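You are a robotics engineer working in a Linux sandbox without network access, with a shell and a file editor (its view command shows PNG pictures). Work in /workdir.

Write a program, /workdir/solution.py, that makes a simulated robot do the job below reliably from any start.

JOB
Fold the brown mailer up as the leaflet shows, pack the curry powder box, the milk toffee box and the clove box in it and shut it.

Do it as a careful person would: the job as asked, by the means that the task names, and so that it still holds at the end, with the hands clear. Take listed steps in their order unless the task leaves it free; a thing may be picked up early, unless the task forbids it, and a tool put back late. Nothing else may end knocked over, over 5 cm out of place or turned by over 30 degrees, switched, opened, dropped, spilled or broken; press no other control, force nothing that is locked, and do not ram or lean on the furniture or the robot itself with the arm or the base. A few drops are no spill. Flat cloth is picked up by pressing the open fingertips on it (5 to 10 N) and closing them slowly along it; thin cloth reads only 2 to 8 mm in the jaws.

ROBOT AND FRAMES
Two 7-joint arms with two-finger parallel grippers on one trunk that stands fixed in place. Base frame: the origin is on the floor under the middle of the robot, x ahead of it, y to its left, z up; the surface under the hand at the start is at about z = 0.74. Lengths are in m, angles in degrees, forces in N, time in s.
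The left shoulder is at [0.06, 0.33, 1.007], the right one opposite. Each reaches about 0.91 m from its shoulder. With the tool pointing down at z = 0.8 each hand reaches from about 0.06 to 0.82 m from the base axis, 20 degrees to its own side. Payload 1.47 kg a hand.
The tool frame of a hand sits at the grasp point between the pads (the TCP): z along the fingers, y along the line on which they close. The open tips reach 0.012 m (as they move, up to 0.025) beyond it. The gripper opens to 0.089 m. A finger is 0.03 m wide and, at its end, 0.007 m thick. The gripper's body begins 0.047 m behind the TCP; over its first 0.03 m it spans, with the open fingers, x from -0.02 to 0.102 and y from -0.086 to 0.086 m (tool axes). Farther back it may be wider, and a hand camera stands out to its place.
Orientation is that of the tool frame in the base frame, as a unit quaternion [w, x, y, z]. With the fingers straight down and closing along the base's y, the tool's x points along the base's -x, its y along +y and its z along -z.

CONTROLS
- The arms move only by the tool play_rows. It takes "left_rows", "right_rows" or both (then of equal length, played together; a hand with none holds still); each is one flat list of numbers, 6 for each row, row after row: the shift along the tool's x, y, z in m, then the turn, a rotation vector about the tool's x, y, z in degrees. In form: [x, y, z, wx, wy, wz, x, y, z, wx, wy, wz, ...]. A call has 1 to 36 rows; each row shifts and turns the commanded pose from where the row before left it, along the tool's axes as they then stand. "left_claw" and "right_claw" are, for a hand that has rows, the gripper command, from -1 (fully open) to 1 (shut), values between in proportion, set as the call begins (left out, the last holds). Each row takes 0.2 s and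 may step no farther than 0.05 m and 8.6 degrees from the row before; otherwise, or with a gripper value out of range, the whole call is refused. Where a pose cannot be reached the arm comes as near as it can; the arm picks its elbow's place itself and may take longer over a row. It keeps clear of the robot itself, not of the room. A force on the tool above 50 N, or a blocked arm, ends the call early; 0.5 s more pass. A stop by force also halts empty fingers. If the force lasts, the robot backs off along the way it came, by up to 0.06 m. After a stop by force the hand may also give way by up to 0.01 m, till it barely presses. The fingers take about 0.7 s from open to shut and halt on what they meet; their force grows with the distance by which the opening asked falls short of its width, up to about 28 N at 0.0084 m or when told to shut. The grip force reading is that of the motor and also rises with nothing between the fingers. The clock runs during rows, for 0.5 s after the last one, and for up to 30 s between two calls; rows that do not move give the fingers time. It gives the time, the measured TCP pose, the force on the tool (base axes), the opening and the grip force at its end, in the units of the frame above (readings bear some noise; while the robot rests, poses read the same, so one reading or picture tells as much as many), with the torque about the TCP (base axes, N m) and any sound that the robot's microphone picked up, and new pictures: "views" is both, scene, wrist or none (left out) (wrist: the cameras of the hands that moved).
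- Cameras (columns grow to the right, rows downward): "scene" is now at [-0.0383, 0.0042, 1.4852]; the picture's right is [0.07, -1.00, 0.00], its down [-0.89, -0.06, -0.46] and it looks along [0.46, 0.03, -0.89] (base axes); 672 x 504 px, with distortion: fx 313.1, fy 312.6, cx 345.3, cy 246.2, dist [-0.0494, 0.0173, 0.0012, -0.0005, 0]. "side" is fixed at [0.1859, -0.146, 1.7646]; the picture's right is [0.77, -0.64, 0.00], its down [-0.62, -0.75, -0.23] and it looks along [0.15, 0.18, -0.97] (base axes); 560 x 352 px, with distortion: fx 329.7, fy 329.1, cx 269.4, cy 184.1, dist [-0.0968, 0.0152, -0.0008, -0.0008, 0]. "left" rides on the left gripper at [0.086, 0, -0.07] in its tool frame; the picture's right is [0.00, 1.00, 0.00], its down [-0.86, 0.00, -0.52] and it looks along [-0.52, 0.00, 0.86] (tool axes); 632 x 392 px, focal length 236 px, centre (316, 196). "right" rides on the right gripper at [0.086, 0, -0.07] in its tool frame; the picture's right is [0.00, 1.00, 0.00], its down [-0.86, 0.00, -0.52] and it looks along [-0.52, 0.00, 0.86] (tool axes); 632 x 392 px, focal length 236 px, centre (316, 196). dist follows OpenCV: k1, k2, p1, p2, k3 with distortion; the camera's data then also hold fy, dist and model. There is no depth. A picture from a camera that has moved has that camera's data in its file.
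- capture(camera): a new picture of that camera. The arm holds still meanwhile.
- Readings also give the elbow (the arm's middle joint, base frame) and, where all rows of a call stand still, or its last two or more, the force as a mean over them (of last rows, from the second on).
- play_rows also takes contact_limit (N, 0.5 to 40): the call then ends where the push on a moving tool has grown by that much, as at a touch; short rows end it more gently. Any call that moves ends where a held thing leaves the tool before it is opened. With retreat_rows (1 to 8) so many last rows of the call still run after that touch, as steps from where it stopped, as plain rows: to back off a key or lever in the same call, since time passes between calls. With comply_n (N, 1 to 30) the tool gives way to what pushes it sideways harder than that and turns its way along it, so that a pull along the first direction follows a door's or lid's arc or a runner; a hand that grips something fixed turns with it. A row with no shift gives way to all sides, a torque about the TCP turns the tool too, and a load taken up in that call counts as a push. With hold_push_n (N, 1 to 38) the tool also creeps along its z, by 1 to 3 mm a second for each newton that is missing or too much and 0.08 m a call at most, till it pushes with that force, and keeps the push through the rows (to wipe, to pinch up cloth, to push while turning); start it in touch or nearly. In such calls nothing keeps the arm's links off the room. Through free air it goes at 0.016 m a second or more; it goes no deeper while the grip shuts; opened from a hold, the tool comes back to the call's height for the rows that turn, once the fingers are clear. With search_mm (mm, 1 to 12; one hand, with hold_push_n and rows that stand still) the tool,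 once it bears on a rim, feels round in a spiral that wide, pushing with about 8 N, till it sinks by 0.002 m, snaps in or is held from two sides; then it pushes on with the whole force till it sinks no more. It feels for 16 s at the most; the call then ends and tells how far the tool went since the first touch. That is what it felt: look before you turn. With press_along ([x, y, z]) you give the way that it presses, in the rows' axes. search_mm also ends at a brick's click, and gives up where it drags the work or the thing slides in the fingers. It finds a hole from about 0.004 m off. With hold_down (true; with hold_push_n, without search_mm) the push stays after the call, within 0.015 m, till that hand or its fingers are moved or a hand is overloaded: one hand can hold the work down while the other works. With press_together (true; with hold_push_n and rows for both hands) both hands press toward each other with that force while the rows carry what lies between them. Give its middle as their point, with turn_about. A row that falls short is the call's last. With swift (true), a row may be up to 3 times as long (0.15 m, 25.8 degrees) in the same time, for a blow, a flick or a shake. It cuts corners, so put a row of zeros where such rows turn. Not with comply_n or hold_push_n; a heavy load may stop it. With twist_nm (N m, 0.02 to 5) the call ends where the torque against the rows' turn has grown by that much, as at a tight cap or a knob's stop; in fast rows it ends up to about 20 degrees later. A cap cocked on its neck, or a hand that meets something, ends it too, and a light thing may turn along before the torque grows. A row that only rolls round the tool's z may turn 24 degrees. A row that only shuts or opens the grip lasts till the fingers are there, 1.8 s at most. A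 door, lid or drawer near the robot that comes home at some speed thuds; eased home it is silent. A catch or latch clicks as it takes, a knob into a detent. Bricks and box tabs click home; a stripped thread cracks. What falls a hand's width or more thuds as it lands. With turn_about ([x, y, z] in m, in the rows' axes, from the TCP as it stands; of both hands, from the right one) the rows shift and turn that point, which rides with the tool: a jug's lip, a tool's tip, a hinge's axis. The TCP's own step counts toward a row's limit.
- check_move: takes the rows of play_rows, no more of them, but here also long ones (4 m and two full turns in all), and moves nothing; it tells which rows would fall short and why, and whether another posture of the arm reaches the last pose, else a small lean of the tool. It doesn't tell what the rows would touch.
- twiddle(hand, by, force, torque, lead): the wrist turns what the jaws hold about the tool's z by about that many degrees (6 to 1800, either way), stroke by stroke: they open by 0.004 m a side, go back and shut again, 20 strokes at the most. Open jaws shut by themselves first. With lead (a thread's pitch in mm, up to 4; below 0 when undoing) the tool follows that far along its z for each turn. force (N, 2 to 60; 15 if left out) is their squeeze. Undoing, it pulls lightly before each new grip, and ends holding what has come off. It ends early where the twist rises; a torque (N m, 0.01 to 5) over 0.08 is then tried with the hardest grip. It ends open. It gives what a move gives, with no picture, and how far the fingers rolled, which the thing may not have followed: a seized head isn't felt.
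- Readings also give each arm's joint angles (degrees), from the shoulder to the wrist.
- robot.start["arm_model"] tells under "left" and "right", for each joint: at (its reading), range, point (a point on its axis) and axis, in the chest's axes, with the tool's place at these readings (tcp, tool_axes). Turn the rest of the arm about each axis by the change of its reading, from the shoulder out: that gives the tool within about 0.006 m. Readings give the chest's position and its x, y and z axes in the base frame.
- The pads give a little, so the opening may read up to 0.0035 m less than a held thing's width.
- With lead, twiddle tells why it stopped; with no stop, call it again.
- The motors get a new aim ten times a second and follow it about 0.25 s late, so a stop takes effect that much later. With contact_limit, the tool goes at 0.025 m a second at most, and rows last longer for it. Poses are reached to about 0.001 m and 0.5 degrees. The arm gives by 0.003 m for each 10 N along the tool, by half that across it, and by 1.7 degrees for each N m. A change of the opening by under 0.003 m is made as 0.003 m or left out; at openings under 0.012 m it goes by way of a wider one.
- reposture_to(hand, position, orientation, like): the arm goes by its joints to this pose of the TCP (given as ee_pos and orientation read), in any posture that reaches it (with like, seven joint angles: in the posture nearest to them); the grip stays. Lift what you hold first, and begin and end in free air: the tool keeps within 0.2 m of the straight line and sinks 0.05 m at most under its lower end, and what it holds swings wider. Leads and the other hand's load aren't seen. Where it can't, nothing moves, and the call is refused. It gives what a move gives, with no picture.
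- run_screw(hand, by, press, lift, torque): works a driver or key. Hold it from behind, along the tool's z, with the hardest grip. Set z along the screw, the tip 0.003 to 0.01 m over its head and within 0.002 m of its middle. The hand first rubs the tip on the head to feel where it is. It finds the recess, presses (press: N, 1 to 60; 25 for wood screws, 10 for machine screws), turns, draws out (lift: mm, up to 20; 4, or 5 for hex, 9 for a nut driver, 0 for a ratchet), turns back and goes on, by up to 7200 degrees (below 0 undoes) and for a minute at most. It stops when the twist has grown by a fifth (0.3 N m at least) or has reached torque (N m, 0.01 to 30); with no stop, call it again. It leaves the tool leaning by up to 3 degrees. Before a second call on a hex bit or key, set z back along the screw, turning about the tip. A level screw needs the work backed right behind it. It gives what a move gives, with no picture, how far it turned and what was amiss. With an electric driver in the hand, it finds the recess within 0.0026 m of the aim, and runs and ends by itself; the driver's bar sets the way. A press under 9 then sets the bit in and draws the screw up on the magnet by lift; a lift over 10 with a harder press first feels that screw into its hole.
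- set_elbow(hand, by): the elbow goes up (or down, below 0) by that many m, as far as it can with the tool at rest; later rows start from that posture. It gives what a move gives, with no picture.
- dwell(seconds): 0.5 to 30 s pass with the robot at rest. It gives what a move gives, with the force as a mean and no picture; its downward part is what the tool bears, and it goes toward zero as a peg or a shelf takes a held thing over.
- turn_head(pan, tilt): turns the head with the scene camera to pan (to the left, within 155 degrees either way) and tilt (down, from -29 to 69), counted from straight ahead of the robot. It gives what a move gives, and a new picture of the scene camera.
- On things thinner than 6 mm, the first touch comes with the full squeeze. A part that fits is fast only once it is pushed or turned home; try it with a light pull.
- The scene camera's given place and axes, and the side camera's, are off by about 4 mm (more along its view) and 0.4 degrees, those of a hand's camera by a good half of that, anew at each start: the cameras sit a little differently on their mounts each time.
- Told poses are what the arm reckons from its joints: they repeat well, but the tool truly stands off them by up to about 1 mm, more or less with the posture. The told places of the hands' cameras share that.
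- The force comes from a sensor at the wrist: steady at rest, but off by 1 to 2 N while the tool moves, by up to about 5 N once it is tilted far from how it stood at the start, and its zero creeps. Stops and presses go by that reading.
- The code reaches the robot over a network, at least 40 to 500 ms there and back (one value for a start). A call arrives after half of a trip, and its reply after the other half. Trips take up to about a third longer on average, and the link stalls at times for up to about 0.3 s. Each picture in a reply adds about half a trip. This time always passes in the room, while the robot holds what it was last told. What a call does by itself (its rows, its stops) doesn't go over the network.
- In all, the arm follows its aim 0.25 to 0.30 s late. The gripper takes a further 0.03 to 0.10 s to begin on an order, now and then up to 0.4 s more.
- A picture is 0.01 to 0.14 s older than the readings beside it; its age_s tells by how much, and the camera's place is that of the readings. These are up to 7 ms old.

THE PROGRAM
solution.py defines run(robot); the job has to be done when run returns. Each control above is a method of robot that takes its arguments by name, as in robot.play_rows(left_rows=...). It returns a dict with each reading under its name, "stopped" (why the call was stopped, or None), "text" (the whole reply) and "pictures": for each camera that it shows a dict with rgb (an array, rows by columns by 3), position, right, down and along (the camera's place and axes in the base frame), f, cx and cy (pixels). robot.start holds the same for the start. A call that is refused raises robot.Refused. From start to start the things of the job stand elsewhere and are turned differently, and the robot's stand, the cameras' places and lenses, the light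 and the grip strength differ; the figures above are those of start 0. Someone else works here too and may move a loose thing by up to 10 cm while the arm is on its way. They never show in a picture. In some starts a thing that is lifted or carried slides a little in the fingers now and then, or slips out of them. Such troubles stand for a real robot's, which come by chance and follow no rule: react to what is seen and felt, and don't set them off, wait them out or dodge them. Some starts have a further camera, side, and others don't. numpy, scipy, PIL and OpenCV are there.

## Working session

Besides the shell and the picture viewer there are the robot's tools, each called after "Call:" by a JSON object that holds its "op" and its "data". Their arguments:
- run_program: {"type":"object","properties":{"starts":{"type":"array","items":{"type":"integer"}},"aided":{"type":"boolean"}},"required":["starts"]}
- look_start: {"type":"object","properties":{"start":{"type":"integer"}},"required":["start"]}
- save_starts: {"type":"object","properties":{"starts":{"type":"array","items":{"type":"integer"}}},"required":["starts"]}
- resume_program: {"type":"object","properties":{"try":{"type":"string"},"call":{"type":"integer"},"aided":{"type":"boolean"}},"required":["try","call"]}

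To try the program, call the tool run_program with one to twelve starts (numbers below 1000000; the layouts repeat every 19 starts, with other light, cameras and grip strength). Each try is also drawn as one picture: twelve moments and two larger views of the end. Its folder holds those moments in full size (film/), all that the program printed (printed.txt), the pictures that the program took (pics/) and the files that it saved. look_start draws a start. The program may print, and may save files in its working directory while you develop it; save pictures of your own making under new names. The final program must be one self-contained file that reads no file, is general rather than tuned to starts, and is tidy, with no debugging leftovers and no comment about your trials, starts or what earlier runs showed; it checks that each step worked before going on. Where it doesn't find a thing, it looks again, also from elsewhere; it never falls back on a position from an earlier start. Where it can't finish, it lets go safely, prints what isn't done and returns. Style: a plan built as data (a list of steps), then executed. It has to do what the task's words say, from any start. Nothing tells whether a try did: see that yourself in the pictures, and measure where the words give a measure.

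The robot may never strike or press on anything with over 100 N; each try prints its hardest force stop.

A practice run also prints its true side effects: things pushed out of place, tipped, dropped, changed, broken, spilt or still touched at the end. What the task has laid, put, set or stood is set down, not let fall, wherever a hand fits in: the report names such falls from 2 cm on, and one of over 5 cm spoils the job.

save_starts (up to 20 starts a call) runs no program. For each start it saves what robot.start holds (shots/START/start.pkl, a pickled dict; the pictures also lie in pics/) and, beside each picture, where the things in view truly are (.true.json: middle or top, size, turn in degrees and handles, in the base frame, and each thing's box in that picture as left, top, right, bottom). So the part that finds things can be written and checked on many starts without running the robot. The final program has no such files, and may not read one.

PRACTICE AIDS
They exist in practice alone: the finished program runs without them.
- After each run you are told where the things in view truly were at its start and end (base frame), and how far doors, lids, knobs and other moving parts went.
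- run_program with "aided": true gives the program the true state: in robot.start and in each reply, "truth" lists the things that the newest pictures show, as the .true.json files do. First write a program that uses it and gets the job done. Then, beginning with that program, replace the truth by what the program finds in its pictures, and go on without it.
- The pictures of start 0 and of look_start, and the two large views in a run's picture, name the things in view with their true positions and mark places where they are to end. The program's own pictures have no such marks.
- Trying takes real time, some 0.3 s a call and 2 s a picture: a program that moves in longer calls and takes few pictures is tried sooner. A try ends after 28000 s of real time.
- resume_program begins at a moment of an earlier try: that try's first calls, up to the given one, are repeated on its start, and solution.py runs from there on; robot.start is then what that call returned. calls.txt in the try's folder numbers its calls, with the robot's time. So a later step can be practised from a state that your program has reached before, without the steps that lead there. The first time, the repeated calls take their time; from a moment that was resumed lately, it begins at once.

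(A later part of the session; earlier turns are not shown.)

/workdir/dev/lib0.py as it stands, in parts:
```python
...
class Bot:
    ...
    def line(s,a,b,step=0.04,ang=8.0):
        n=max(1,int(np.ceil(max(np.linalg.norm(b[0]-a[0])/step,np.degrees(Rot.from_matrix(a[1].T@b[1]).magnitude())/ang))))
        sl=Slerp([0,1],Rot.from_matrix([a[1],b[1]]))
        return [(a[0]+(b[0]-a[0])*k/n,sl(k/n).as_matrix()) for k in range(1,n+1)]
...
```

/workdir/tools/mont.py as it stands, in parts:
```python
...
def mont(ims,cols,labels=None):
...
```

```bash
cd /workdir; cat > dev/lib1.py <<'E'
import numpy as np, cv2, pickle
from scipy.spatial.transform import Rotation as Rot

def rz(a): return Rot.from_euler('z',a,degrees=True).as_matrix()
def qmat(q): return Rot.from_quat([q[1],q[2],q[3],q[0]]).as_matrix()
FLIP=np.diag([1.,-1,-1])
def attitude(az,lu,lv): return Rot.from_rotvec([-lv,lu,0],degrees=True).as_matrix()@rz(az)@FLIP
def reach(g): return 25.6-55+np.sqrt(55**2-(g/2-9)**2)
def claw_of(g): return float(np.clip(np.interp(g,[0,17.5,44.5,88.9],[1,.6,0,-1]),-1,1))
SIGN={'left':1,'right':-1}
LOG=open('log.txt','w')
def log(*a): print(*a,file=LOG,flush=True)
SHORT={'back wall':'B','front wall':'F','lid':'Lid','tuck flap':'T'}
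def short(n):
    n=n.replace('brown mailer ','')
    if n in SHORT: return SHORT[n]
    w=n.split(); return w[0][0]+{'back ear':'BE','front ear':'FE','outer wall':'O','inner wall':'I','wall top':'Top','lid wing':'W'}[' '.join(w[1:])]

class Bot:
    """state per hand: [x,y,z (mm, base, TCP), az, lean_x, lean_y]"""
    def __init__(s,robot):
        s.r=robot; s.last=robot.start; s.cmd={}; s.gap={}; s.O=np.array([0,0,740.]); s.yaw=0.; s.n=0
        for h in SIGN: s.sync(h); s.gap[h]=s.last[h+'_finger_gap']*1000
    def meas(s,h):
        R=qmat(s.last[h+'_orientation']); up=-R[:,2]
        t=np.degrees(np.arccos(np.clip(up[2],-1,1))); l=up[:2]/max(np.hypot(*up[:2]),1e-9)*t
        Q=Rot.from_rotvec([-l[1],l[0],0],degrees=True).as_matrix().T@R
        az=np.degrees(np.arctan2(Q[1,0],Q[0,0])); mid=s.cmd[h][3] if h in s.cmd else -30*SIGN[h]
        az=(az-mid+180)%360-180+mid
        return np.array([*(np.array(s.last[h+'_ee_pos'])*1000),az,*l])
    def sync(s,h): s.cmd[h]=s.meas(h)
    def truth(s): return {t['name']:t for t in s.last.get('truth',[])}
    def frame_truth(s):
        T=s.truth(); m=T['brown mailer']; s.O=np.array([m['centre'][0]*1000,m['centre'][1]*1000,740.]); s.yaw=m['yaw']+90
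    def P(s,h,u,v,z,az,lu=0,lv=0,pt=(0,0,0),gap=None):
        g=s.gap[h] if gap is None else gap
        M=rz(s.yaw); l=M@[lu,lv,0]; R=attitude(az+s.yaw,l[0],l[1])
        return np.array([*(s.O+M@[u,v,z]-R@(np.array(pt,float)+[0,0,reach(g)])),az+s.yaw,l[0],l[1]])
    def tip(s,h,pt=(0,0,0)):
        m=s.meas(h); R=attitude(*m[3:])
        return rz(-s.yaw)@(m[:3]+R@(np.array(pt,float)+[0,0,reach(s.last[h+'_finger_gap']*1000)])-s.O)
    def force(s,h): return rz(-s.yaw)@np.array(s.last.get(h+'_mean force',s.last[h+'_contact_force']))
    def need(s,a,b,step,ang):
        d=np.degrees(Rot.from_matrix(attitude(*a[3:]).T@attitude(*b[3:])).magnitude())
        d=max(d,np.linalg.norm(b[3:]-a[3:]))
        return max(1,int(np.ceil(max(np.linalg.norm(b[:3]-a[:3])/step,d/ang)-1e-6)))
    def move(s,step=40,ang=8,hold=0,tag='',lgap=None,rgap=None,left=None,right=None,**kw):
        W={h:(w if isinstance(w,list) else [w]) for h,w in(('left',left),('right',right)) if w is not None}
        G={h:g for h,g in(('left',lgap),('right',rgap)) if g is not None}
        for h in G: W.setdefault(h,[s.cmd[h]]); s.gap[h]=G[h]
        n=max(map(len,W.values())); path={h:[s.cmd[h]] for h in W}
        for h in W: W[h]=W[h]+[W[h][-1]]*(n-len(W[h]))
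        for k in range(n):
            m=max(s.need(path[h][-1],W[h][k],step,ang) for h in W)
            for h in W:
                a=path[h][-1]; path[h]+=[a+(W[h][k]-a)*j/m for j in range(1,m+1)]
        for h in W: path[h]+=[path[h][-1]]*hold
        N=len(next(iter(path.values())))-1
        for i in range(0,N,36):
            a={}
            for h in W:
                part=path[h][i:i+37]; rows=[]
                for p,q in zip(part,part[1:]):
                    R=attitude(*p[3:]); rows+=list(R.T@(q[:3]-p[:3])/1000)+list(Rot.from_matrix(R.T@attitude(*q[3:])).as_rotvec(degrees=True))
                a[h+'_rows']=[float(x) for x in rows]; s.cmd[h]=part[-1]
                if h in G and i==0: a[h+'_claw']=claw_of(G[h])
            s.last=s.r.play_rows(**a,**kw); s.n+=1
            if s.last['stopped']:
                for h in W: s.sync(h)
                break
        txt=''
        for h in W:
            e=s.meas(h)-s.cmd[h]
            txt+=f" {h[0]} tip{np.round(s.tip(h),1)} F{np.round(s.force(h),1)}"
            if np.linalg.norm(e[:3])>2.5 or np.linalg.norm(e[3:])>1.5: txt+=f" ERR{np.round(e,1)} J{s.last[h+'_joint angles']}"
            if h in G: txt+=f" gap{s.last[h+'_finger_gap']*1000:.1f}"
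        st=s.last['stopped']
        extra={k:v for k,v in s.last.items() if k not in s.r.start and 'mean' not in k and 'allow' not in k and not k.startswith('stopped')}
        log(s.n,tag,txt,(st[:75] if st else ''),extra if extra else '')
        return st
    def cap(s,cam='side',tag=''):
        r=s.r.capture(camera=cam); s.n+=1
        if 'truth' in r: s.last=dict(s.last,truth=r['truth']); s.angles(tag+' '+cam)
        return r['pictures'][cam]
    def angles(s,tag=''):
        T=s.truth(); m=T.get('brown mailer')
        log('   >>',s.n,tag,' '.join(f"{short(n)}={t['now']:.0f}" for n,t in sorted(T.items()) if 'now' in t and 'mailer' in n),'|',m and (np.round(rz(-s.yaw)@(np.array(m['centre'])*1000-s.O)),m['yaw']+90-round(s.yaw),m['tilt']))
E
cat > dev/e3.py <<'E'
def run(robot):
    b=Bot(robot); b.O=np.array([400,100,740.]); P=b.P
    b.move(left=P('left',0,0,260,-180),right=P('right',0,-300,260,180),lgap=0)
    b.move(left=P('left',0,0,160,-90,gap=0),right=P('right',0,-300,260,0))
    b.move(left=P('left',0,0,160,0,gap=0),right=P('right',0,-250,200,-90,0,-45))
    b.move(right=P('right',0,-110,200,-90,0,-50))
    out=[]
    def shot():
        p=b.cap('right'); out.append((p,b.last['left_ee_pos'],b.last['left_orientation']))
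    shot()
    b.move(lgap=40,hold=4); shot()
    b.move(left=P('left',0,0,160,90,gap=0),hold=2); shot()
    b.move(lgap=0,hold=4); shot()
    b.move(lgap=89,hold=4); shot()
    b.move(right=P('right',0,-220,290,-90,0,-50)); shot()
    b.move(left=P('left',0,0,160,0,gap=0),hold=2); shot()
    pickle.dump(out,open('g.pkl','wb'))
E
cat dev/lib1.py dev/e3.py > solution.py
```

```text
(no output)
```

Call:
{"op": "run_program", "data": {"starts": [9]}}

```text
start 9: the program ran to its end; ended at 31 s after 17 calls; force stops 0; side effects: none; picture: runs/004_start9/film.png
truly, at the start (base frame, m): brown mailer middle [0.337, 0.163, 0.741], turned -98.0 degrees; curry powder box middle [0.524, -0.062, 0.75], turned 18.0 degrees; brown mailer inside top [0.341, 0.162, 0.743], turned -98.0 degrees; milk toffee box middle [0.406, -0.136, 0.749], turned 9.0 degrees; clove box middle [0.547, -0.166, 0.749], turned -154.0 degrees; brown mailer back wall middle [0.423, 0.151, 0.741], turned to -0.0 degrees (shut 90.0, open 0.0); brown mailer left back ear middle [0.438, 0.267, 0.741], turned to 0.0 degrees (shut 90.0, open 0.0); brown mailer lid middle [0.508, 0.139, 0.741], turned to -0.0 degrees (shut 90.0, open 0.0); brown mailer left lid wing middle [0.523, 0.245, 0.741], turned to 0.0 degrees (shut 90.0, open 0.0); brown mailer left outer wall middle [0.354, 0.288, 0.741], turned to -0.0 degrees (shut 90.0, open 0.0); brown mailer right inner wall middle [0.311, -0.029, 0.741], turned to 0.0 degrees (shut 90.0, open 0.0); brown mailer right back ear middle [0.406, 0.035, 0.741], turned to 0.0 degrees (shut 90.0, open 0.0); brown mailer right lid wing middle [0.494, 0.033, 0.741], turned to 0.0 degrees (shut 90.0, open 0.0); cup lid middle [0.485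, -0.322, 0.746], turned 90.0 degrees; brown mailer right wall top middle [0.315, 0.004, 0.741], turned to 0.0 degrees (shut 90.0, open 0.0); brown mailer left wall top middle [0.358, 0.321, 0.741], turned to 0.0 degrees (shut 90.0, open 0.0)
truly, at the end (base frame, m): brown mailer middle [0.337, 0.163, 0.741], turned -98.0 degrees; curry powder box middle [0.524, -0.062, 0.75], turned 18.0 degrees; brown mailer inside top [0.341, 0.162, 0.743], turned -98.0 degrees; milk toffee box middle [0.406, -0.136, 0.749], turned 9.0 degrees; clove box middle [0.547, -0.166, 0.749], turned -154.0 degrees; brown mailer back wall middle [0.423, 0.151, 0.741], turned to -0.0 degrees (shut 90.0, open 0.0); brown mailer right back ear middle [0.406, 0.035, 0.741], turned to 0.0 degrees (shut 90.0, open 0.0); brown mailer right outer wall middle [0.32, 0.037, 0.741], turned to -0.0 degrees (shut 90.0, open 0.0); brown mailer lid middle [0.508, 0.139, 0.741], turned to -0.0 degrees (shut 90.0, open 0.0); brown mailer right lid wing middle [0.494, 0.033, 0.741], turned to 0.0 degrees (shut 90.0, open 0.0); brown mailer right wall top middle [0.315, 0.004, 0.741], turned to 0.0 degrees (shut 90.0, open 0.0); brown mailer right inner wall middle [0.311, -0.029, 0.741], turned to 0.0 degrees (shut 90.0, open 0.0); brown mailer front wall middle [0.251, 0.174, 0.741], turned to 0.0 degrees (shut 90.0, open 0.0); brown mailer right front ear middle [0.236, 0.058, 0.741], turned to -0.0 degrees (shut 90.0, open 0.0); brown mailer left back ear middle [0.438, 0.267, 0.741], turned to 0.0 degrees (shut 90.0, open 0.0); brown mailer left lid wing middle [0.523, 0.245, 0.741], turned to 0.0 degrees (shut 90.0, open 0.0)
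truly, parts that move: brown mailer back wall turns from 90 (shut) to 0 (open) degrees: -0 at the start, -0 to -0 on the way, -0 at the end; brown mailer left back ear turns from 90 (shut) to 0 (open) degrees: 0 at the start, 0 to 0 on the way, 0 at the end; brown mailer lid turns from 90 (shut) to 0 (open) degrees: -0 at the start, -0 to -0 on the way, -0 at the end; brown mailer left lid wing turns from 90 (shut) to 0 (open) degrees: 0 at the start, 0 to 0 on the way, 0 at the end; brown mailer left outer wall turns from 90 (shut) to 0 (open) degrees: -0 at the start, -0 to -0 on the way, -0 at the end; brown mailer right inner wall turns from 90 (shut) to 0 (open) degrees: 0 at the start, 0 to 0 on the way, 0 at the end; brown mailer right back ear turns from 90 (shut) to 0 (open) degrees: 0 at the start, 0 to 0 on the way, 0 at the end; brown mailer right lid wing turns from 90 (shut) to 0 (open) degrees: 0 at the start, 0 to 0 on the way, 0 at the end
```

```bash
cd /workdir; R=$(ls -d runs/* | tail -1); ls $R; cat $R/log.txt | cut -c1-260; cat > tools/grip.py <<'E'
import pickle,sys,cv2,numpy as np
sys.path.insert(0,'tools'); from mont import mont
from scipy.spatial.transform import Rotation as Rot
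out=pickle.load(open(sys.argv[1]+'/g.pkl','rb')); ims=[]
for k,(p,pos,q) in enumerate(out):
    R=Rot.from_quat([q[1],q[2],q[3],q[0]]).as_matrix(); pos=np.array(pos)
    ax=0 if abs(R[0,0])>0.7 else 1
    S=4 if k<5 else 2; W=100 if k<5 else 200
    a,z=np.meshgrid(np.arange(-W*S*0.7,W*S*0.7)/S,np.arange((35-W*1.3)*S,35*S)/S)
    toward=R[:,1-ax]*np.sign((p['position']-pos)@R[:,1-ax])
    X=pos+a[...,None]*R[:,ax]/1000+z[...,None]*R[:,2]/1000+toward*([0.006,0.026,.015,.015,.015,0,0][k])-p['position']
    d=X@p['along']; im=cv2.remap(p['rgb'],(p['cx']-.5+p['f']*(X@p['right'])/d).astype('f4'),(p['cy']-.5+p['f']*(X@p['down'])/d).astype('f4'),cv2.INTER_CUBIC)
    im=(255*(im/255.)**0.5).astype('u1')[...,::-1].copy()
    st=10 if k<5 else 50
    for v in range(-300,300,st):
        x=int((v+W*.7)*S); y=int((v-35+W*1.3)*S)
        cv2.line(im,(x,im.shape[0]-12),(x,im.shape[0]),(0,0,255),1); cv2.line(im,(0,y),(im.shape[1],y),(0,0,255) if v==0 else (200,120,0),1); cv2.putText(im,str(v),(2,y),0,.35,(0,0,0))
    ims.append(im)
cv2.imwrite('pics/a.png',mont([ims[i] for i in (0,2,3,4,5,6)],3))
E
python3 tools/grip.py $R
```

```text
calls.txt
film
film.png
g.pkl
log.txt
pics
printed.txt
solution.py
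1   l tip[ -0.5  -0.  247.1] F[ 0.5  0.3 -0.2] gap0.0 r tip[  -0.6 -299.8  259.5] F[-0.3 -0.4  0.2]  
2   l tip[1.000e-01 4.000e-01 1.606e+02] F[0. 0. 0.] r tip[-1.000e-01 -2.996e+02  2.599e+02] F[-0.2 -0.5  0.1]  
3   l tip[1.000e-01 0.000e+00 1.606e+02] F[0.1 0.2 0.2] r tip[ 1.000e-01 -2.501e+02  2.004e+02] F[-0.5 -0.9  0. ]  
4   r tip[   0.3 -109.3  200.6] F[ 0.3 -0.1 -0.1]  
6   l tip[  0.    0.2 161. ] F[0.1 0.1 0.2] gap39.9  
8   l tip[ -0.6  -0.8 161. ] F[ 0.2 -0.2  0.7]  
10   l tip[ -0.6  -0.8 160.6] F[ 0.2 -0.1  0.6] gap0.0  
12   l tip[ -0.6  -0.8 172.8] F[ 0.2 -0.   0.7] gap88.9  
14   r tip[-2.000e-01 -2.198e+02  2.901e+02] F[-0.5 -0.5 -0.2]  
16   l tip[ -0.5  -0.3 172.6] F[0.  0.1 0.2]  
```

View /workdir/pics/a.png

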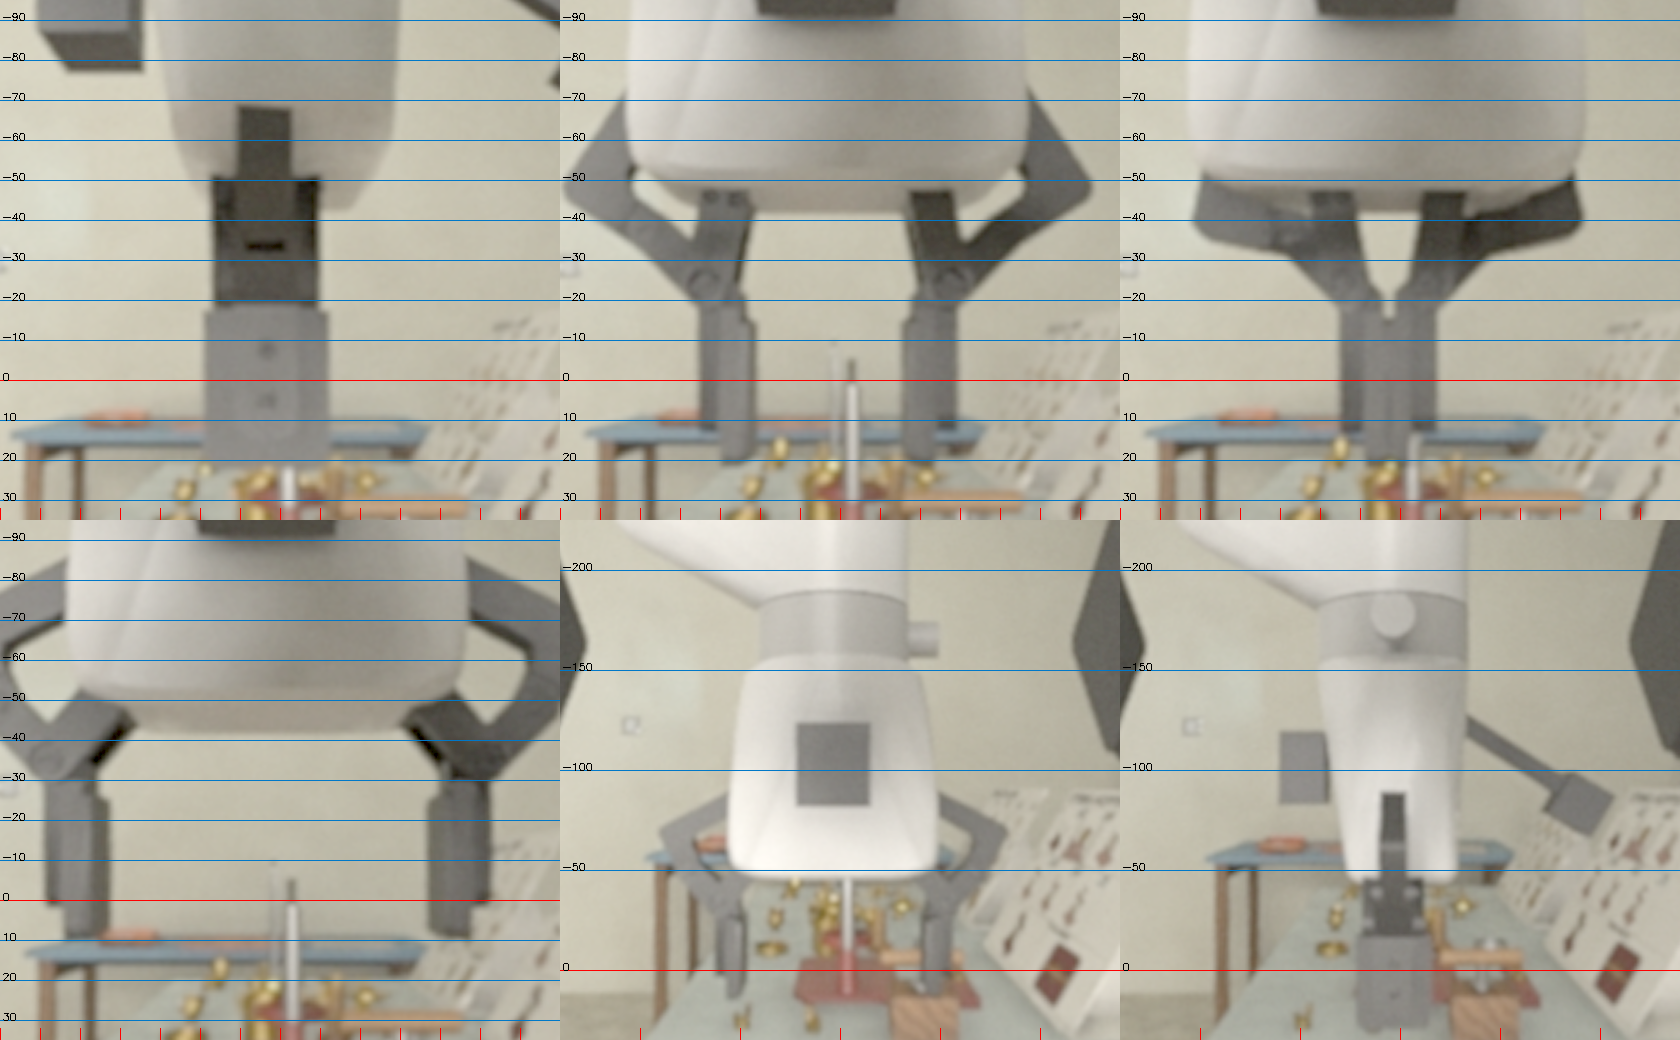

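```bash
cd /workdir; sed -i 's/^import numpy as np, cv2, pickle/import numpy as np, cv2, pickle\nnp.set_printoptions(suppress=True,linewidth=200)/' dev/lib1.py; cat > dev/e4.py <<'E'
def run(robot):
    b=Bot(robot); b.frame_truth(); P=b.P
    L=lambda *a,**k:P('left',*a,**k); R=lambda *a,**k:P('right',*a,**k)
    b.move(left=L(0,100,220,-90),right=R(-100,-200,220,170),lgap=0,rgap=0)
    b.move(left=L(25,55,60,20,10,22),right=R(-140,-35,60,170))
    b.move(left=L(25,55,12,20,10,22),right=R(-140,-35,6,180))
    b.move(left=L(25,55,0,20,10,22),step=3,contact_limit=3,tag='hold')
    c=b.cmd['left'].copy(); c[2]-=4; b.move(left=c,hold=2)
    b.move(right=R(-140,-35,-3,180),step=3,contact_limit=2,tag='table')
    z0=b.tip('right')[2]
    b.move(right=R(-140,-35,z0+0.8,180),hold=2)
    b.move(right=R(-125,-35,z0+0.8,180),step=2,contact_limit=2,tag='edge')
    u0=b.tip('right')[0]; b.cap()
    def arc(t,pen=1.0):
        t=np.radians(t); return R(u0+pen+60.5*(1-np.cos(t)),-35,z0+0.8+60.5*np.sin(t),180)
    b.move(right=arc(0),hold=2)
    for t in(5,10,20,30,45):
        b.move(right=[arc(x) for x in np.arange(t-4,t+1,2)],hold=2,tag=f'arc{t}'); b.angles()
    b.cap('scene')
    def push(th,r=40):
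        t=np.radians(th); return R(-56.5-r*np.cos(t)-1.5*np.sin(t)-15,-35,1.5+r*np.sin(t)-1.5*np.cos(t),180)
    c=b.cmd['right'].copy()
    b.move(right=R(-150,-35,40,180),hold=4,tag='release');b.cap()
    for th in(60,75,90):
        b.move(right=[R(-150,-35,25,180),R(-56.5-17-23.5/np.tan(np.radians(th)),-35,25,180)],step=8,hold=2,tag=f'push{th}');b.cap()
        b.move(right=R(-150,-35,25,180),step=8,hold=4);b.cap()
    for th in(105,120,135):
        b.move(right=[R(-150,-35,25,180),R(-75,-35,25,180),push(th,62)],step=8,hold=2,tag=f'push{th}');b.cap()
        b.move(right=[R(-80,-35,55,180),R(-150,-35,55,180)],step=8,hold=4);b.cap()
    b.last=robot.dwell(seconds=10); b.cap()
E
cat > tools/b.sh <<'E'
cd /workdir; cat dev/lib1.py "$@" > solution.py; python3 -m py_compile solution.py
E
cat > tools/l.sh <<'E'
cd /workdir; R=$(ls -d runs/* | tail -1); echo $R; cat $R/log.txt | cut -c1-${1:-220}
E
sh tools/b.sh dev/e4.py
```

```text
(no output)
```

Call:
{"op": "run_program", "data": {"starts": [9], "aided": true}}

```text
start 9: the program ran to its end; ended at 94 s after 44 calls; force stops 0; side effects: mailer is still touched; picture: runs/005_start9/film.png
truly, at the start (base frame, m): brown mailer middle [0.337, 0.163, 0.741], turned -98.0 degrees; curry powder box middle [0.524, -0.062, 0.75], turned 18.0 degrees; brown mailer inside top [0.341, 0.162, 0.743], turned -98.0 degrees; milk toffee box middle [0.406, -0.136, 0.749], turned 9.0 degrees; clove box middle [0.547, -0.166, 0.749], turned -154.0 degrees; brown mailer back wall middle [0.423, 0.151, 0.741], turned to -0.0 degrees (shut 90.0, open 0.0); brown mailer left back ear middle [0.438, 0.267, 0.741], turned to 0.0 degrees (shut 90.0, open 0.0); brown mailer lid middle [0.508, 0.139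, 0.741], turned to -0.0 degrees (shut 90.0, open 0.0); brown mailer left lid wing middle [0.523, 0.245, 0.741], turned to 0.0 degrees (shut 90.0, open 0.0); brown mailer left outer wall middle [0.354, 0.288, 0.741], turned to -0.0 degrees (shut 90.0, open 0.0); brown mailer right inner wall middle [0.311, -0.029, 0.741], turned to 0.0 degrees (shut 90.0, open 0.0); brown mailer right back ear middle [0.406, 0.035, 0.741], turned to 0.0 degrees (shut 90.0, open 0.0); brown mailer right lid wing middle [0.494, 0.033, 0.741], turned to 0.0 degrees (shut 90.0, open 0.0); cup lid middle [0.485, -0.322, 0.746], turned 90.0 degrees; brown mailer right wall top middle [0.315, 0.004, 0.741], turned to 0.0 degrees (shut 90.0, open 0.0); brown mailer left wall top middle [0.358, 0.321, 0.741], turned to 0.0 degrees (shut 90.0, open 0.0)
truly, at the end (base frame, m): brown mailer middle [0.338, 0.162, 0.741], turned -98.0 degrees; curry powder box middle [0.524, -0.062, 0.75], turned 18.0 degrees; brown mailer inside top [0.342, 0.162, 0.743], turned -98.0 degrees; milk toffee box middle [0.406, -0.136, 0.749], turned 9.0 degrees; clove box middle [0.547, -0.166, 0.749], turned -154.0 degrees; brown mailer left outer wall middle [0.355, 0.288, 0.741], turned to 0.0 degrees (shut 90.0, open 0.0); brown mailer left back ear middle [0.438, 0.268, 0.742], turned to 0.0 degrees (shut 90.0, open 0.0); brown mailer back wall middle [0.425, 0.151, 0.741], turned to 0.0 degrees (shut 90.0, open 0.0); brown mailer left wall top middle [0.359, 0.321, 0.742], turned to -0.0 degrees (shut 90.0, open 0.0); brown mailer front wall middle [0.252, 0.174, 0.742], turned to -0.0 degrees (shut 90.0, open 0.0); brown mailer left front ear middle [0.269, 0.29, 0.741], turned to 0.0 degrees (shut 90.0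, open 0.0); brown mailer right front ear middle [0.238, 0.057, 0.742], turned to 0.0 degrees (shut 90.0, open 0.0); brown mailer left inner wall middle [0.363, 0.354, 0.742], turned to -0.0 degrees (shut 90.0, open 0.0); brown mailer left lid wing middle [0.524, 0.246, 0.741], turned to 0.0 degrees (shut 90.0, open 0.0); brown mailer lid middle [0.509, 0.14, 0.741], turned to -0.0 degrees (shut 90.0, open 0.0); brown mailer right back ear middle [0.408, 0.035, 0.741], turned to 0.0 degrees (shut 90.0, open 0.0)
truly, parts that move: brown mailer back wall turns from 90 (shut) to 0 (open) degrees: -0 at the start, -0 to -0 on the way, 0 at the end; brown mailer left back ear turns from 90 (shut) to 0 (open) degrees: 0 at the start, 0 to 0 on the way, 0 at the end; brown mailer lid turns from 90 (shut) to 0 (open) degrees: -0 at the start, -0 to -0 on the way, -0 at the end; brown mailer left lid wing turns from 90 (shut) to 0 (open) degrees: 0 at the start, 0 to 0 on the way, 0 at the end; brown mailer left outer wall turns from 90 (shut) to 0 (open) degrees: -0 at the start, -0 to -0 on the way, 0 at the end; brown mailer right inner wall turns from 90 (shut) to 0 (open) degrees: 0 at the start, 0 to 0 on the way, 0 at the end; brown mailer right back ear turns from 90 (shut) to 0 (open) degrees: 0 at the start, 0 to 0 on the way, 0 at the end; brown mailer right lid wing turns from 90 (shut) to 0 (open) degrees: 0 at the start, 0 to 0 on the way, 0 at the end
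```

```bash
sh /workdir/tools/l.sh
```

```text
runs/005_start9
1   l tip[  0.1  99.7 207.5] F[0.3 0.6 0.2] gap0.0 r tip[-100.4 -199.8  207.7] F[ 0.1  0.2 -0.1] gap0.0  
2   l tip[24.6 54.4 59.5] F[0.3 0.  0.9] r tip[-140.1  -34.3   59.2] F[ 0.  -0.3  0.1]  
3   l tip[24.6 54.4 11.4] F[0.4 0.5 1.3] r tip[-140.3  -34.2    5.8] F[-0.4  0.  -0.2]  
4 hold  l tip[24.4 54.5  8. ] F[0.3 0.5 2.8] stopped in row 4 (left hand): the force on the tool changed by as much as w 
5   l tip[24.8 54.3  7.5] F[-2.7  0.4 10.7] ERR[ 0.3 -0.2  3.5 -0.1 -0.1  0.1] J[9.1, 6.2, -0.7, 147.6, 34.0, 42.2, -8.5]  
6 table  r tip[-140.3  -34.2   -0.7] F[ 0.2 -0.4  0.8] stopped in row 3 (right hand): the force on the tool changed by as much as  
7   r tip[-139.4  -35.     0.2] F[-0.2 -0.3 -0. ]  
8 edge  r tip[-132.3  -35.8   -0.2] F[-0.3 -0.1  0.2] stopped in row 6 (right hand): the force on the tool changed by as much as  
   >> 9  side B=-0 F=0 lBE=0 lFE=0 lI=-0 lW=0 lO=0 lTop=-0 Lid=0 rFE=-0 rO=0 | (array([1., 0., 1.]), 0.0, 0)
10   r tip[-131.7  -34.3    0. ] F[ 0.2 -0.3  0.1]  
11 arc5  r tip[-131.7  -34.4    5.3] F[-0.3 -0.3  0.1]  
   >> 11  B=-0 F=0 lBE=0 lFE=0 lI=-0 lW=0 lO=0 lTop=-0 Lid=0 rFE=-0 rO=0 | (array([ 1., -1.,  1.]), 1.0, 0)
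12 arc10  r tip[-130.6  -34.6   10.8] F[ 0.  -0.4 -0.1]  
   >> 12  B=-0 F=0 lBE=0 lFE=0 lI=-0 lW=0 lO=0 lTop=-0 Lid=0 rFE=-0 rO=0 | (array([ 1., -1.,  1.]), 1.0, 0)
13 arc20  r tip[-128.2  -34.3   21.6] F[-0.  -0.5  0. ]  
   >> 13  B=0 F=0 lBE=0 lFE=0 lI=-0 lW=0 lO=0 lTop=-0 Lid=0 rFE=-0 rO=0 | (array([ 1., -1.,  1.]), 1.0, 0)
14 arc30  r tip[-123.6  -34.1   30.7] F[-0.  -0.5  0.2]  
   >> 14  B=0 F=0 lBE=0 lFE=0 lI=-0 lW=0 lO=0 lTop=-0 Lid=-0 rFE=-0 rO=0 | (array([ 1., -1.,  1.]), 1.0, 0)
15 arc45  r tip[-113.6  -34.5   43.3] F[-0.2 -0.2 -0.1]  
   >> 15  B=0 F=0 lBE=0 lFE=0 lI=-0 lW=0 lO=0 lTop=-0 Lid=-0 rFE=-0 rO=0 | (array([ 1., -1.,  1.]), 1.0, 0)
   >> 16  scene B=0 F=0 lBE=0 lFE=0 lI=-0 lW=0 lO=0 lTop=-0 Lid=-0 rFE=-0 rO=0 | (array([ 1., -1.,  1.]), 1.0, 0)
17 release  r tip[-149.6  -34.9   39.9] F[-0.4 -0.4  0.2]  
   >> 18  side B=0 F=0 lBE=0 lFE=0 lI=-0 lW=0 lO=0 lTop=-0 Lid=-0 rFE=-0 rO=0 | (array([ 1., -1.,  1.]), 1.0, 0)
19 push60  r tip[-86.9 -34.6  24.8] F[-0.2 -0.4  0. ]  
   >> 20  side B=0 F=0 lBE=0 lFE=0 lI=-0 lW=0 lO=0 lTop=-0 Lid=-0 rFE=-0 rO=0 | (array([ 1., -1.,  1.]), 1.0, 0)
21   r tip[-150.   -35.2   25. ] F[ 0.1 -0.3 -0.1]  
   >> 22  side B=0 F=0 lBE=0 lFE=0 lI=-0 lW=0 lO=0 lTop=-0 Lid=-0 rFE=-0 rO=0 | (array([ 1., -1.,  1.]), 1.0, 0)
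23 push75  r tip[-80.1 -35.   24.9] F[ 0.1 -0.5  0.2]  
   >> 24  side B=0 F=0 lBE=0 lFE=0 lI=-0 lW=0 lO=0 lTop=-0 rFE=-0 rO=0 rTop=-0 | (array([ 1., -1.,  1.]), 1.0, 0)
25   r tip[-150.1  -34.4   25.1] F[ 0.3 -0.3 -0.2]  
   >> 26  side B=0 F=0 lBE=0 lFE=0 lI=-0 lW=0 lO=0 lTop=-0 Lid=-0 rFE=-0 rO=0 | (array([ 1., -1.,  1.]), 1.0, 0)
27 push90  r tip[-74.1 -34.5  25.1] F[ 0.  -0.6 -0.1]  
   >> 28  side B=0 F=0 lBE=0 lFE=0 lI=-0 lW=0 lO=0 lTop=-0 rFE=-0 rO=0 rTop=-0 | (array([ 1., -1.,  1.]), 1.0, 0)
29   r tip[-150.3  -34.6   25.1] F[ 0.  -0.6  0. ]  
   >> 30  side B=0 F=0 lBE=0 lFE=0 lI=-0 lW=0 lO=0 lTop=-0 Lid=-0 rFE=-0 rO=0 | (array([ 1., -1.,  1.]), 0.0, 0)
31 push105  r tip[-56.7 -34.5  62. ] F[ 0.3 -0.5  0.1]  
   >> 32  side B=0 F=0 lBE=0 lFE=0 lI=-0 lW=0 lO=0 lTop=-0 Lid=-0 rFE=-0 rO=0 | (array([ 1., -1.,  1.]), 0.0, 0)
33   r tip[-150.6  -34.8   54.5] F[ 0.3 -0.6  0.1]  
   >> 34  side B=0 F=0 lBE=0 lFE=0 lI=-0 lW=0 lO=0 lTop=-0 Lid=-0 rBE=0 rFE=0 | (array([ 1., -1.,  1.]), 0.0, 0)
35 push120  r tip[-42.7 -35.3  56. ] F[-0.2 -0.6  0. ]  
   >> 36  side B=0 F=0 lBE=0 lFE=0 lI=-0 lW=0 lO=0 lTop=-0 rFE=0 rO=0 rTop=-0 | (array([ 1., -1.,  1.]), 0.0, 0)
37   r tip[-150.7  -35.5   55.3] F[-0.3 -0.8  0. ]  
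   >> 38  side B=0 F=0 lBE=0 lFE=0 lI=-0 lW=0 lO=0 lTop=-0 Lid=-0 rBE=0 rFE=0 | (array([ 1., -1.,  1.]), 0.0, 0)
39 push135  r tip[-29.6 -34.8  46.9] F[ 0.3 -0.6  0. ]  
   >> 40  side B=0 F=-0 lBE=0 lFE=0 lI=-0 lW=0 lO=0 lTop=-0 rFE=0 rO=0 rTop=-0 | (array([ 1., -1.,  1.]), 0.0, 0)
41   r tip[-150.9  -34.3   55.4] F[-0.2 -0.6  0.2]  
   >> 42  side B=0 F=-0 lBE=0 lFE=0 lI=-0 lW=0 lO=0 lTop=-0 Lid=-0 rBE=0 rFE=0 | (array([ 1., -1.,  1.]), 0.0, 0)
   >> 43  side B=0 F=-0 lBE=0 lFE=0 lI=-0 lW=0 lO=0 lTop=-0 Lid=-0 rBE=0 rFE=0 | (array([ 1., -1.,  1.]), 0.0, 0)
```

```bash
cd /workdir; python3 - <<'E'
s=open('dev/lib1.py').read()
s=s.replace("""        log(s.n,tag,txt,(st[:75] if st else ''),extra if extra else '')""","""        log(s.n,tag,txt,('TOUCH' if 'as much as' in st else st[:110]) if st else '',extra if extra else '',s.ang(s.watch) if s.watch else '')""")
s=s.replace("s.yaw=0.; s.n=0","s.yaw=0.; s.n=0; s.watch=None")
s=s[:s.index("    def angles")]+'''    def ang(s,only=None):
        T=s.truth(); m=T.get('brown mailer')
        return ' '.join(f"{short(n)}={t['now']+0:.0f}" for n,t in sorted(T.items()) if 'now' in t and 'mailer' in n and (short(n) in only if only else abs(t['now'])>1))+(' | %s %d %d'%(np.round(rz(-s.yaw)@(np.array(m['centre'])*1000-s.O)).astype(int),m['yaw']+90-round(s.yaw),m['tilt']) if m else '')
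    def angles(s,tag=''):
        log('   >>',s.n,tag,s.ang())
    def along(s,h,d): return [float(x) for x in attitude(*s.cmd[h][3:]).T@rz(s.yaw)@np.array(d,float)/np.linalg.norm(d)]
    def rel(s,h,du=0,dv=0,dz=0):
        c=s.cmd[h].copy(); c[:3]+=rz(s.yaw)@[du,dv,dz]; return c
'''
open('dev/lib1.py','w').write(s)
E
cat > dev/e5.py <<'E'
def run(robot):
    b=Bot(robot); b.frame_truth(); P=b.P
    L=lambda *a,**k:P('left',*a,**k); R=lambda *a,**k:P('right',*a,**k)
    b.move(left=L(0,100,220,-90),right=R(-100,-200,220,170),lgap=0,rgap=0)
    b.move(left=L(25,55,60,20,10,22),right=R(-140,-35,60,170))
    b.move(left=L(25,55,12,20,10,22),right=R(-140,-35,6,180))
    b.move(left=L(25,55,0,20,10,22),step=3,contact_limit=3,tag='hold')
    b.move(left=b.rel('left',dz=-6),hold=2)
    b.move(right=R(-140,-35,-3,180),step=3,contact_limit=2,tag='table')
    z0=b.tip('right')[2]
    b.move(right=R(-134,-35,z0+0.8,180),hold=2)
    b.cap(); b.watch=['F']
    for k in range(8): b.move(right=b.rel('right',du=0.5),hold=2,tag='in')
    for k in range(12): b.move(right=b.rel('right',du=0.05*k,dz=1),hold=2,tag='up')
    b.cap('right')
E
sh tools/b.sh dev/e5.py
```

```text
(no output)
```

Call:
{"op": "run_program", "data": {"starts": [9], "aided": true}}

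```text
start 9: the program ran to its end; ended at 43 s after 29 calls; force stops 0; side effects: mailer is still touched; picture: runs/006_start9/film.png
truly, at the start (base frame, m): brown mailer middle [0.337, 0.163, 0.741], turned -98.0 degrees; curry powder box middle [0.524, -0.062, 0.75], turned 18.0 degrees; brown mailer inside top [0.341, 0.162, 0.743], turned -98.0 degrees; milk toffee box middle [0.406, -0.136, 0.749], turned 9.0 degrees; clove box middle [0.547, -0.166, 0.749], turned -154.0 degrees; brown mailer back wall middle [0.423, 0.151, 0.741], turned to -0.0 degrees (shut 90.0, open 0.0); brown mailer left back ear middle [0.438, 0.267, 0.741], turned to 0.0 degrees (shut 90.0, open 0.0); brown mailer lid middle [0.508, 0.139, 0.741], turned to -0.0 degrees (shut 90.0, open 0.0); brown mailer left lid wing middle [0.523, 0.245, 0.741], turned to 0.0 degrees (shut 90.0, open 0.0); brown mailer left outer wall middle [0.354, 0.288, 0.741], turned to -0.0 degrees (shut 90.0, open 0.0); brown mailer right inner wall middle [0.311, -0.029, 0.741], turned to 0.0 degrees (shut 90.0, open 0.0); brown mailer right back ear middle [0.406, 0.035, 0.741], turned to 0.0 degrees (shut 90.0, open 0.0); brown mailer right lid wing middle [0.494, 0.033, 0.741], turned to 0.0 degrees (shut 90.0, open 0.0); cup lid middle [0.485, -0.322, 0.746], turned 90.0 degrees; brown mailer right wall top middle [0.315, 0.004, 0.741], turned to 0.0 degrees (shut 90.0, open 0.0); brown mailer left wall top middle [0.358, 0.321, 0.741], turned to 0.0 degrees (shut 90.0, open 0.0)
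truly, at the end (base frame, m): brown mailer middle [0.34, 0.162, 0.741], turned -97.0 degrees; curry powder box middle [0.524, -0.062, 0.75], turned 18.0 degrees; brown mailer inside top [0.343, 0.161, 0.743], turned -97.0 degrees; milk toffee box middle [0.406, -0.136, 0.749], turned 9.0 degrees; clove box middle [0.547, -0.166, 0.749], turned -154.0 degrees; brown mailer front wall middle [0.253, 0.172, 0.742], turned to 1.0 degrees (shut 90.0, open 0.0); brown mailer left outer wall middle [0.354, 0.287, 0.742], turned to 0.0 degrees (shut 90.0, open 0.0); brown mailer left back ear middle [0.438, 0.269, 0.742], turned to 0.0 degrees (shut 90.0, open 0.0); brown mailer back wall middle [0.426, 0.152, 0.741], turned to 0.0 degrees (shut 90.0, open 0.0); brown mailer right front ear middle [0.241, 0.055, 0.742], turned to -0.0 degrees (shut 90.0, open 0.0); brown mailer left wall top middle [0.358, 0.321, 0.742], turned to -0.0 degrees (shut 90.0, open 0.0); brown mailer left front ear middle [0.268, 0.288, 0.742], turned to 0.0 degrees (shut 90.0, open 0.0); brown mailer left inner wall middle [0.362, 0.354, 0.742], turned to -0.0 degrees (shut 90.0, open 0.0); brown mailer left lid wing middle [0.524, 0.248, 0.742], turned to 0.0 degrees (shut 90.0, open 0.0); brown mailer lid middle [0.511, 0.142, 0.742], turned to -0.0 degrees (shut 90.0, open 0.0); brown mailer right outer wall middle [0.325, 0.036, 0.742], turned to 0.0 degrees (shut 90.0, open 0.0)
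truly, parts that move: brown mailer back wall turns from 90 (shut) to 0 (open) degrees: -0 at the start, -0 to 0.3 on the way, 0 at the end; brown mailer left back ear turns from 90 (shut) to 0 (open) degrees: 0 at the start, 0 to 0 on the way, 0 at the end; brown mailer lid turns from 90 (shut) to 0 (open) degrees: -0 at the start, -0 to -0 on the way, -0 at the end; brown mailer left lid wing turns from 90 (shut) to 0 (open) degrees: 0 at the start, 0 to 0 on the way, 0 at the end; brown mailer left outer wall turns from 90 (shut) to 0 (open) degrees: -0 at the start, -0 to -0 on the way, 0 at the end; brown mailer right inner wall turns from 90 (shut) to 0 (open) degrees: 0 at the start, 0 to 0 on the way, 0 at the end; brown mailer right back ear turns from 90 (shut) to 0 (open) degrees: 0 at the start, 0 to 0 on the way, 0 at the end; brown mailer right lid wing turns from 90 (shut) to 0 (open) degrees: 0 at the start, 0 to 0 on the way, 0 at the end
```

```bash
sh /workdir/tools/l.sh
```

```text
runs/006_start9
1   l tip[  0.1  99.7 207.5] F[0.3 0.6 0.2] gap0.0 r tip[-100.4 -199.8  207.7] F[ 0.1  0.2 -0.1] gap0.0   
2   l tip[24.6 54.4 59.5] F[0.3 0.  0.9] r tip[-140.1  -34.3   59.2] F[ 0.  -0.3  0.1]   
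3   l tip[24.6 54.4 11.4] F[0.4 0.5 1.3] r tip[-140.3  -34.2    5.8] F[-0.4  0.  -0.2]   
4 hold  l tip[24.4 54.5  8. ] F[0.3 0.5 2.8] TOUCH  
5   l tip[24.8 54.2  7.4] F[-5.   0.2 16.7] ERR[ 0.3 -0.2  5.3 -0.1 -0.1  0.2] J[9.0, 6.2, -0.7, 147.6, 34.1, 42.1, -8.7]   
6 table  r tip[-140.6  -34.3   -0.7] F[-0.  -0.5  0.4] TOUCH  
7   r tip[-133.8  -34.9    0.2] F[-0.2 -0.7 -0.2]   
   >> 8  side  | [0 0 1] 0 0
9 in  r tip[-132.6  -34.9    0.3] F[-0.2 -0.8  0. ]   F=0 | [0 0 1] 0 0
10 in  r tip[-132.6  -34.9    0.3] F[-0.1 -0.8  0.1]   F=0 | [0 0 1] 0 0
11 in  r tip[-131.9  -35.8    0.3] F[-0.9 -0.8 -0.2]   F=0 | [ 1 -1  1] 0 0
12 in  r tip[-131.9  -35.8    0.3] F[-1.  -1.1 -0.2]   F=0 | [ 1 -1  1] 1 0
13 in  r tip[-131.1  -35.9    0.4] F[-1.6 -1.4 -0.1]   F=0 | [ 1 -1  1] 1 0
14 in  r tip[-131.1  -35.8    0.4] F[-1.6 -1.5 -0.2]   F=0 | [ 1 -1  1] 1 0
15 in  r tip[-130.6  -36.     0.4] F[-2.1 -1.7 -0.1]   F=0 | [ 2 -1  1] 1 0
16 in  r tip[-129.9  -35.6   -0.2] F[-2.2 -1.3 -0.1]   F=0 | [ 2 -1  1] 1 0
17 up  r tip[-129.6  -35.3    0.6] F[-1.3 -0.6 -0.5]   F=1 | [ 2 -1  2] 1 0
18 up  r tip[-129.8  -35.3    1.8] F[-0.2 -0.3  0.1]   F=1 | [ 2 -1  1] 1 0
19 up  r tip[-129.7  -35.5    2.4] F[-1.6 -0.9 -0.6]   F=1 | [ 2 -1  2] 1 0
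20 up  r tip[-129.   -35.3    3.6] F[-1.  -0.7 -0.6]   F=1 | [ 3 -1  2] 1 0
21 up  r tip[-128.9  -35.6    4.6] F[-0.1 -0.7  0.1]   F=1 | [ 3 -1  1] 1 0
22 up  r tip[-129.   -35.6    5.5] F[ 0.1 -0.6  0.1]   F=1 | [ 3 -1  1] 1 0
23 up  r tip[-127.9  -35.5    6.6] F[-0.1 -0.2 -0.2]   F=1 | [ 3 -1  1] 1 0
24 up  r tip[-128.3  -35.4    7.5] F[-0.  -0.2  0.2]   F=1 | [ 3 -1  1] 1 0
25 up  r tip[-127.8  -35.3    8.5] F[-0.2 -0.2  0.1]   F=1 | [ 3 -1  1] 1 0
26 up  r tip[-127.1  -35.1    9.5] F[ 0.2 -0.7  0.2]   F=1 | [ 3 -1  1] 1 0
27 up  r tip[-127.1  -35.4   10.6] F[ 0.  -0.3  0.1]   F=1 | [ 3 -1  1] 1 0
28 up  r tip[-125.8  -35.3   11.4] F[-0.  -0.1 -0.1]   F=1 | [ 3 -1  1] 1 0
   >> 29  right  | [ 3 -1  1] 1 0
```

```bash
cd /workdir; cat > dev/e5.py <<'E'
def run(robot):
    b=Bot(robot); b.frame_truth(); P=b.P
    L=lambda *a,**k:P('left',*a,**k); R=lambda *a,**k:P('right',*a,**k)
    b.move(left=L(0,100,220,-90),right=R(-100,-200,220,170),lgap=0,rgap=0)
    b.move(left=L(35,-25,60,0,10,0),right=R(-140,-25,60,170))
    b.move(left=L(35,-25,12,0,10,0),right=R(-140,-25,6,180))
    b.move(left=L(35,-25,0,0,10,0),step=3,contact_limit=3,tag='hold')
    b.move(left=b.rel('left',dz=-7),hold=2)
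    b.move(right=R(-140,-25,-3,180),step=3,contact_limit=2,tag='table')
    z0=b.tip('right')[2]
    b.cap(); b.watch=['F']
    for F in (3,6,9):
        b.move(right=[R(-140,-25,z0+8,180),R(-140,-25,z0+0.6,180),R(-134,-25,z0+0.6,180)],hold=2)
        b.move(right=R(-120,-25,z0+0.6,180),step=2,contact_limit=2,tag='edge')
        k=dict(hold_push_n=F,press_along=b.along('right',[1,0,0]),hold_down=True)
        b.move(right=b.cmd['right'],hold=4,tag=f'press{F}',**k)
        for j in range(4):
            b.move(right=b.rel('right',dz=5),step=1,tag='up',**k)
        b.sync('right')
        b.move(right=b.rel('right',du=-15),hold=3,tag='off')
E
sh tools/b.sh dev/e5.py
```

```text
(no output)
```

Call:
{"op": "run_program", "data": {"starts": [9], "aided": true}}

```text
start 9: the program ran to its end; ended at 53 s after 31 calls; force stops 0; side effects: mailer is still touched; picture: runs/007_start9/film.png
truly, at the start (base frame, m): brown mailer middle [0.337, 0.163, 0.741], turned -98.0 degrees; curry powder box middle [0.524, -0.062, 0.75], turned 18.0 degrees; brown mailer inside top [0.341, 0.162, 0.743], turned -98.0 degrees; milk toffee box middle [0.406, -0.136, 0.749], turned 9.0 degrees; clove box middle [0.547, -0.166, 0.749], turned -154.0 degrees; brown mailer back wall middle [0.423, 0.151, 0.741], turned to -0.0 degrees (shut 90.0, open 0.0); brown mailer left back ear middle [0.438, 0.267, 0.741], turned to 0.0 degrees (shut 90.0, open 0.0); brown mailer lid middle [0.508, 0.139, 0.741], turned to -0.0 degrees (shut 90.0, open 0.0); brown mailer left lid wing middle [0.523, 0.245, 0.741], turned to 0.0 degrees (shut 90.0, open 0.0); brown mailer left outer wall middle [0.354, 0.288, 0.741], turned to -0.0 degrees (shut 90.0, open 0.0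); brown mailer right inner wall middle [0.311, -0.029, 0.741], turned to 0.0 degrees (shut 90.0, open 0.0); brown mailer right back ear middle [0.406, 0.035, 0.741], turned to 0.0 degrees (shut 90.0, open 0.0); brown mailer right lid wing middle [0.494, 0.033, 0.741], turned to 0.0 degrees (shut 90.0, open 0.0); cup lid middle [0.485, -0.322, 0.746], turned 90.0 degrees; brown mailer right wall top middle [0.315, 0.004, 0.741], turned to 0.0 degrees (shut 90.0, open 0.0); brown mailer left wall top middle [0.358, 0.321, 0.741], turned to 0.0 degrees (shut 90.0, open 0.0)
truly, at the end (base frame, m): brown mailer middle [0.381, 0.157, 0.741], turned -97.0 degrees; curry powder box middle [0.524, -0.062, 0.75], turned 18.0 degrees; brown mailer inside top [0.385, 0.156, 0.743], turned -97.0 degrees; milk toffee box middle [0.406, -0.136, 0.749], turned 9.0 degrees; clove box middle [0.547, -0.166, 0.749], turned -154.0 degrees; brown mailer front wall middle [0.295, 0.167, 0.742], turned to 0.0 degrees (shut 90.0, open 0.0); brown mailer back wall middle [0.467, 0.147, 0.742], turned to 0.0 degrees (shut 90.0, open 0.0); brown mailer right outer wall middle [0.366, 0.031, 0.742], turned to 0.0 degrees (shut 90.0, open 0.0); brown mailer right front ear middle [0.282, 0.05, 0.742], turned to 0.0 degrees (shut 90.0, open 0.0); brown mailer right back ear middle [0.452, 0.03, 0.742], turned to 0.0 degrees (shut 90.0, open 0.0); brown mailer right wall top middle [0.362, -0.003, 0.742], turned to -0.0 degrees (shut 90.0, open 0.0); brown mailer left front ear middle [0.309, 0.283, 0.742], turned to 0.0 degrees (shut 90.0, open 0.0); brown mailer left outer wall middle [0.395, 0.282, 0.742], turned to 0.0 degrees (shut 90.0, open 0.0); brown mailer right inner wall middle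 [0.358, -0.036, 0.742], turned to -0.0 degrees (shut 90.0, open 0.0); brown mailer left back ear middle [0.479, 0.264, 0.742], turned to 0.0 degrees (shut 90.0, open 0.0); brown mailer lid middle [0.552, 0.137, 0.742], turned to -0.0 degrees (shut 90.0, open 0.0)
truly, parts that move: brown mailer back wall turns from 90 (shut) to 0 (open) degrees: -0 at the start, -0 to -0 on the way, 0 at the end; brown mailer left back ear turns from 90 (shut) to 0 (open) degrees: 0 at the start, 0 to 0 on the way, 0 at the end; brown mailer lid turns from 90 (shut) to 0 (open) degrees: -0 at the start, -0 to -0 on the way, -0 at the end; brown mailer left lid wing turns from 90 (shut) to 0 (open) degrees: 0 at the start, 0 to 0 on the way, 0 at the end; brown mailer left outer wall turns from 90 (shut) to 0 (open) degrees: -0 at the start, -0 to -0 on the way, 0 at the end; brown mailer right inner wall turns from 90 (shut) to 0 (open) degrees: 0 at the start, 0 to 0 on the way, -0 at the end; brown mailer right back ear turns from 90 (shut) to 0 (open) degrees: 0 at the start, 0 to 0 on the way, 0 at the end; brown mailer right lid wing turns from 90 (shut) to 0 (open) degrees: 0 at the start, 0 to 0 on the way, 0 at the end
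```

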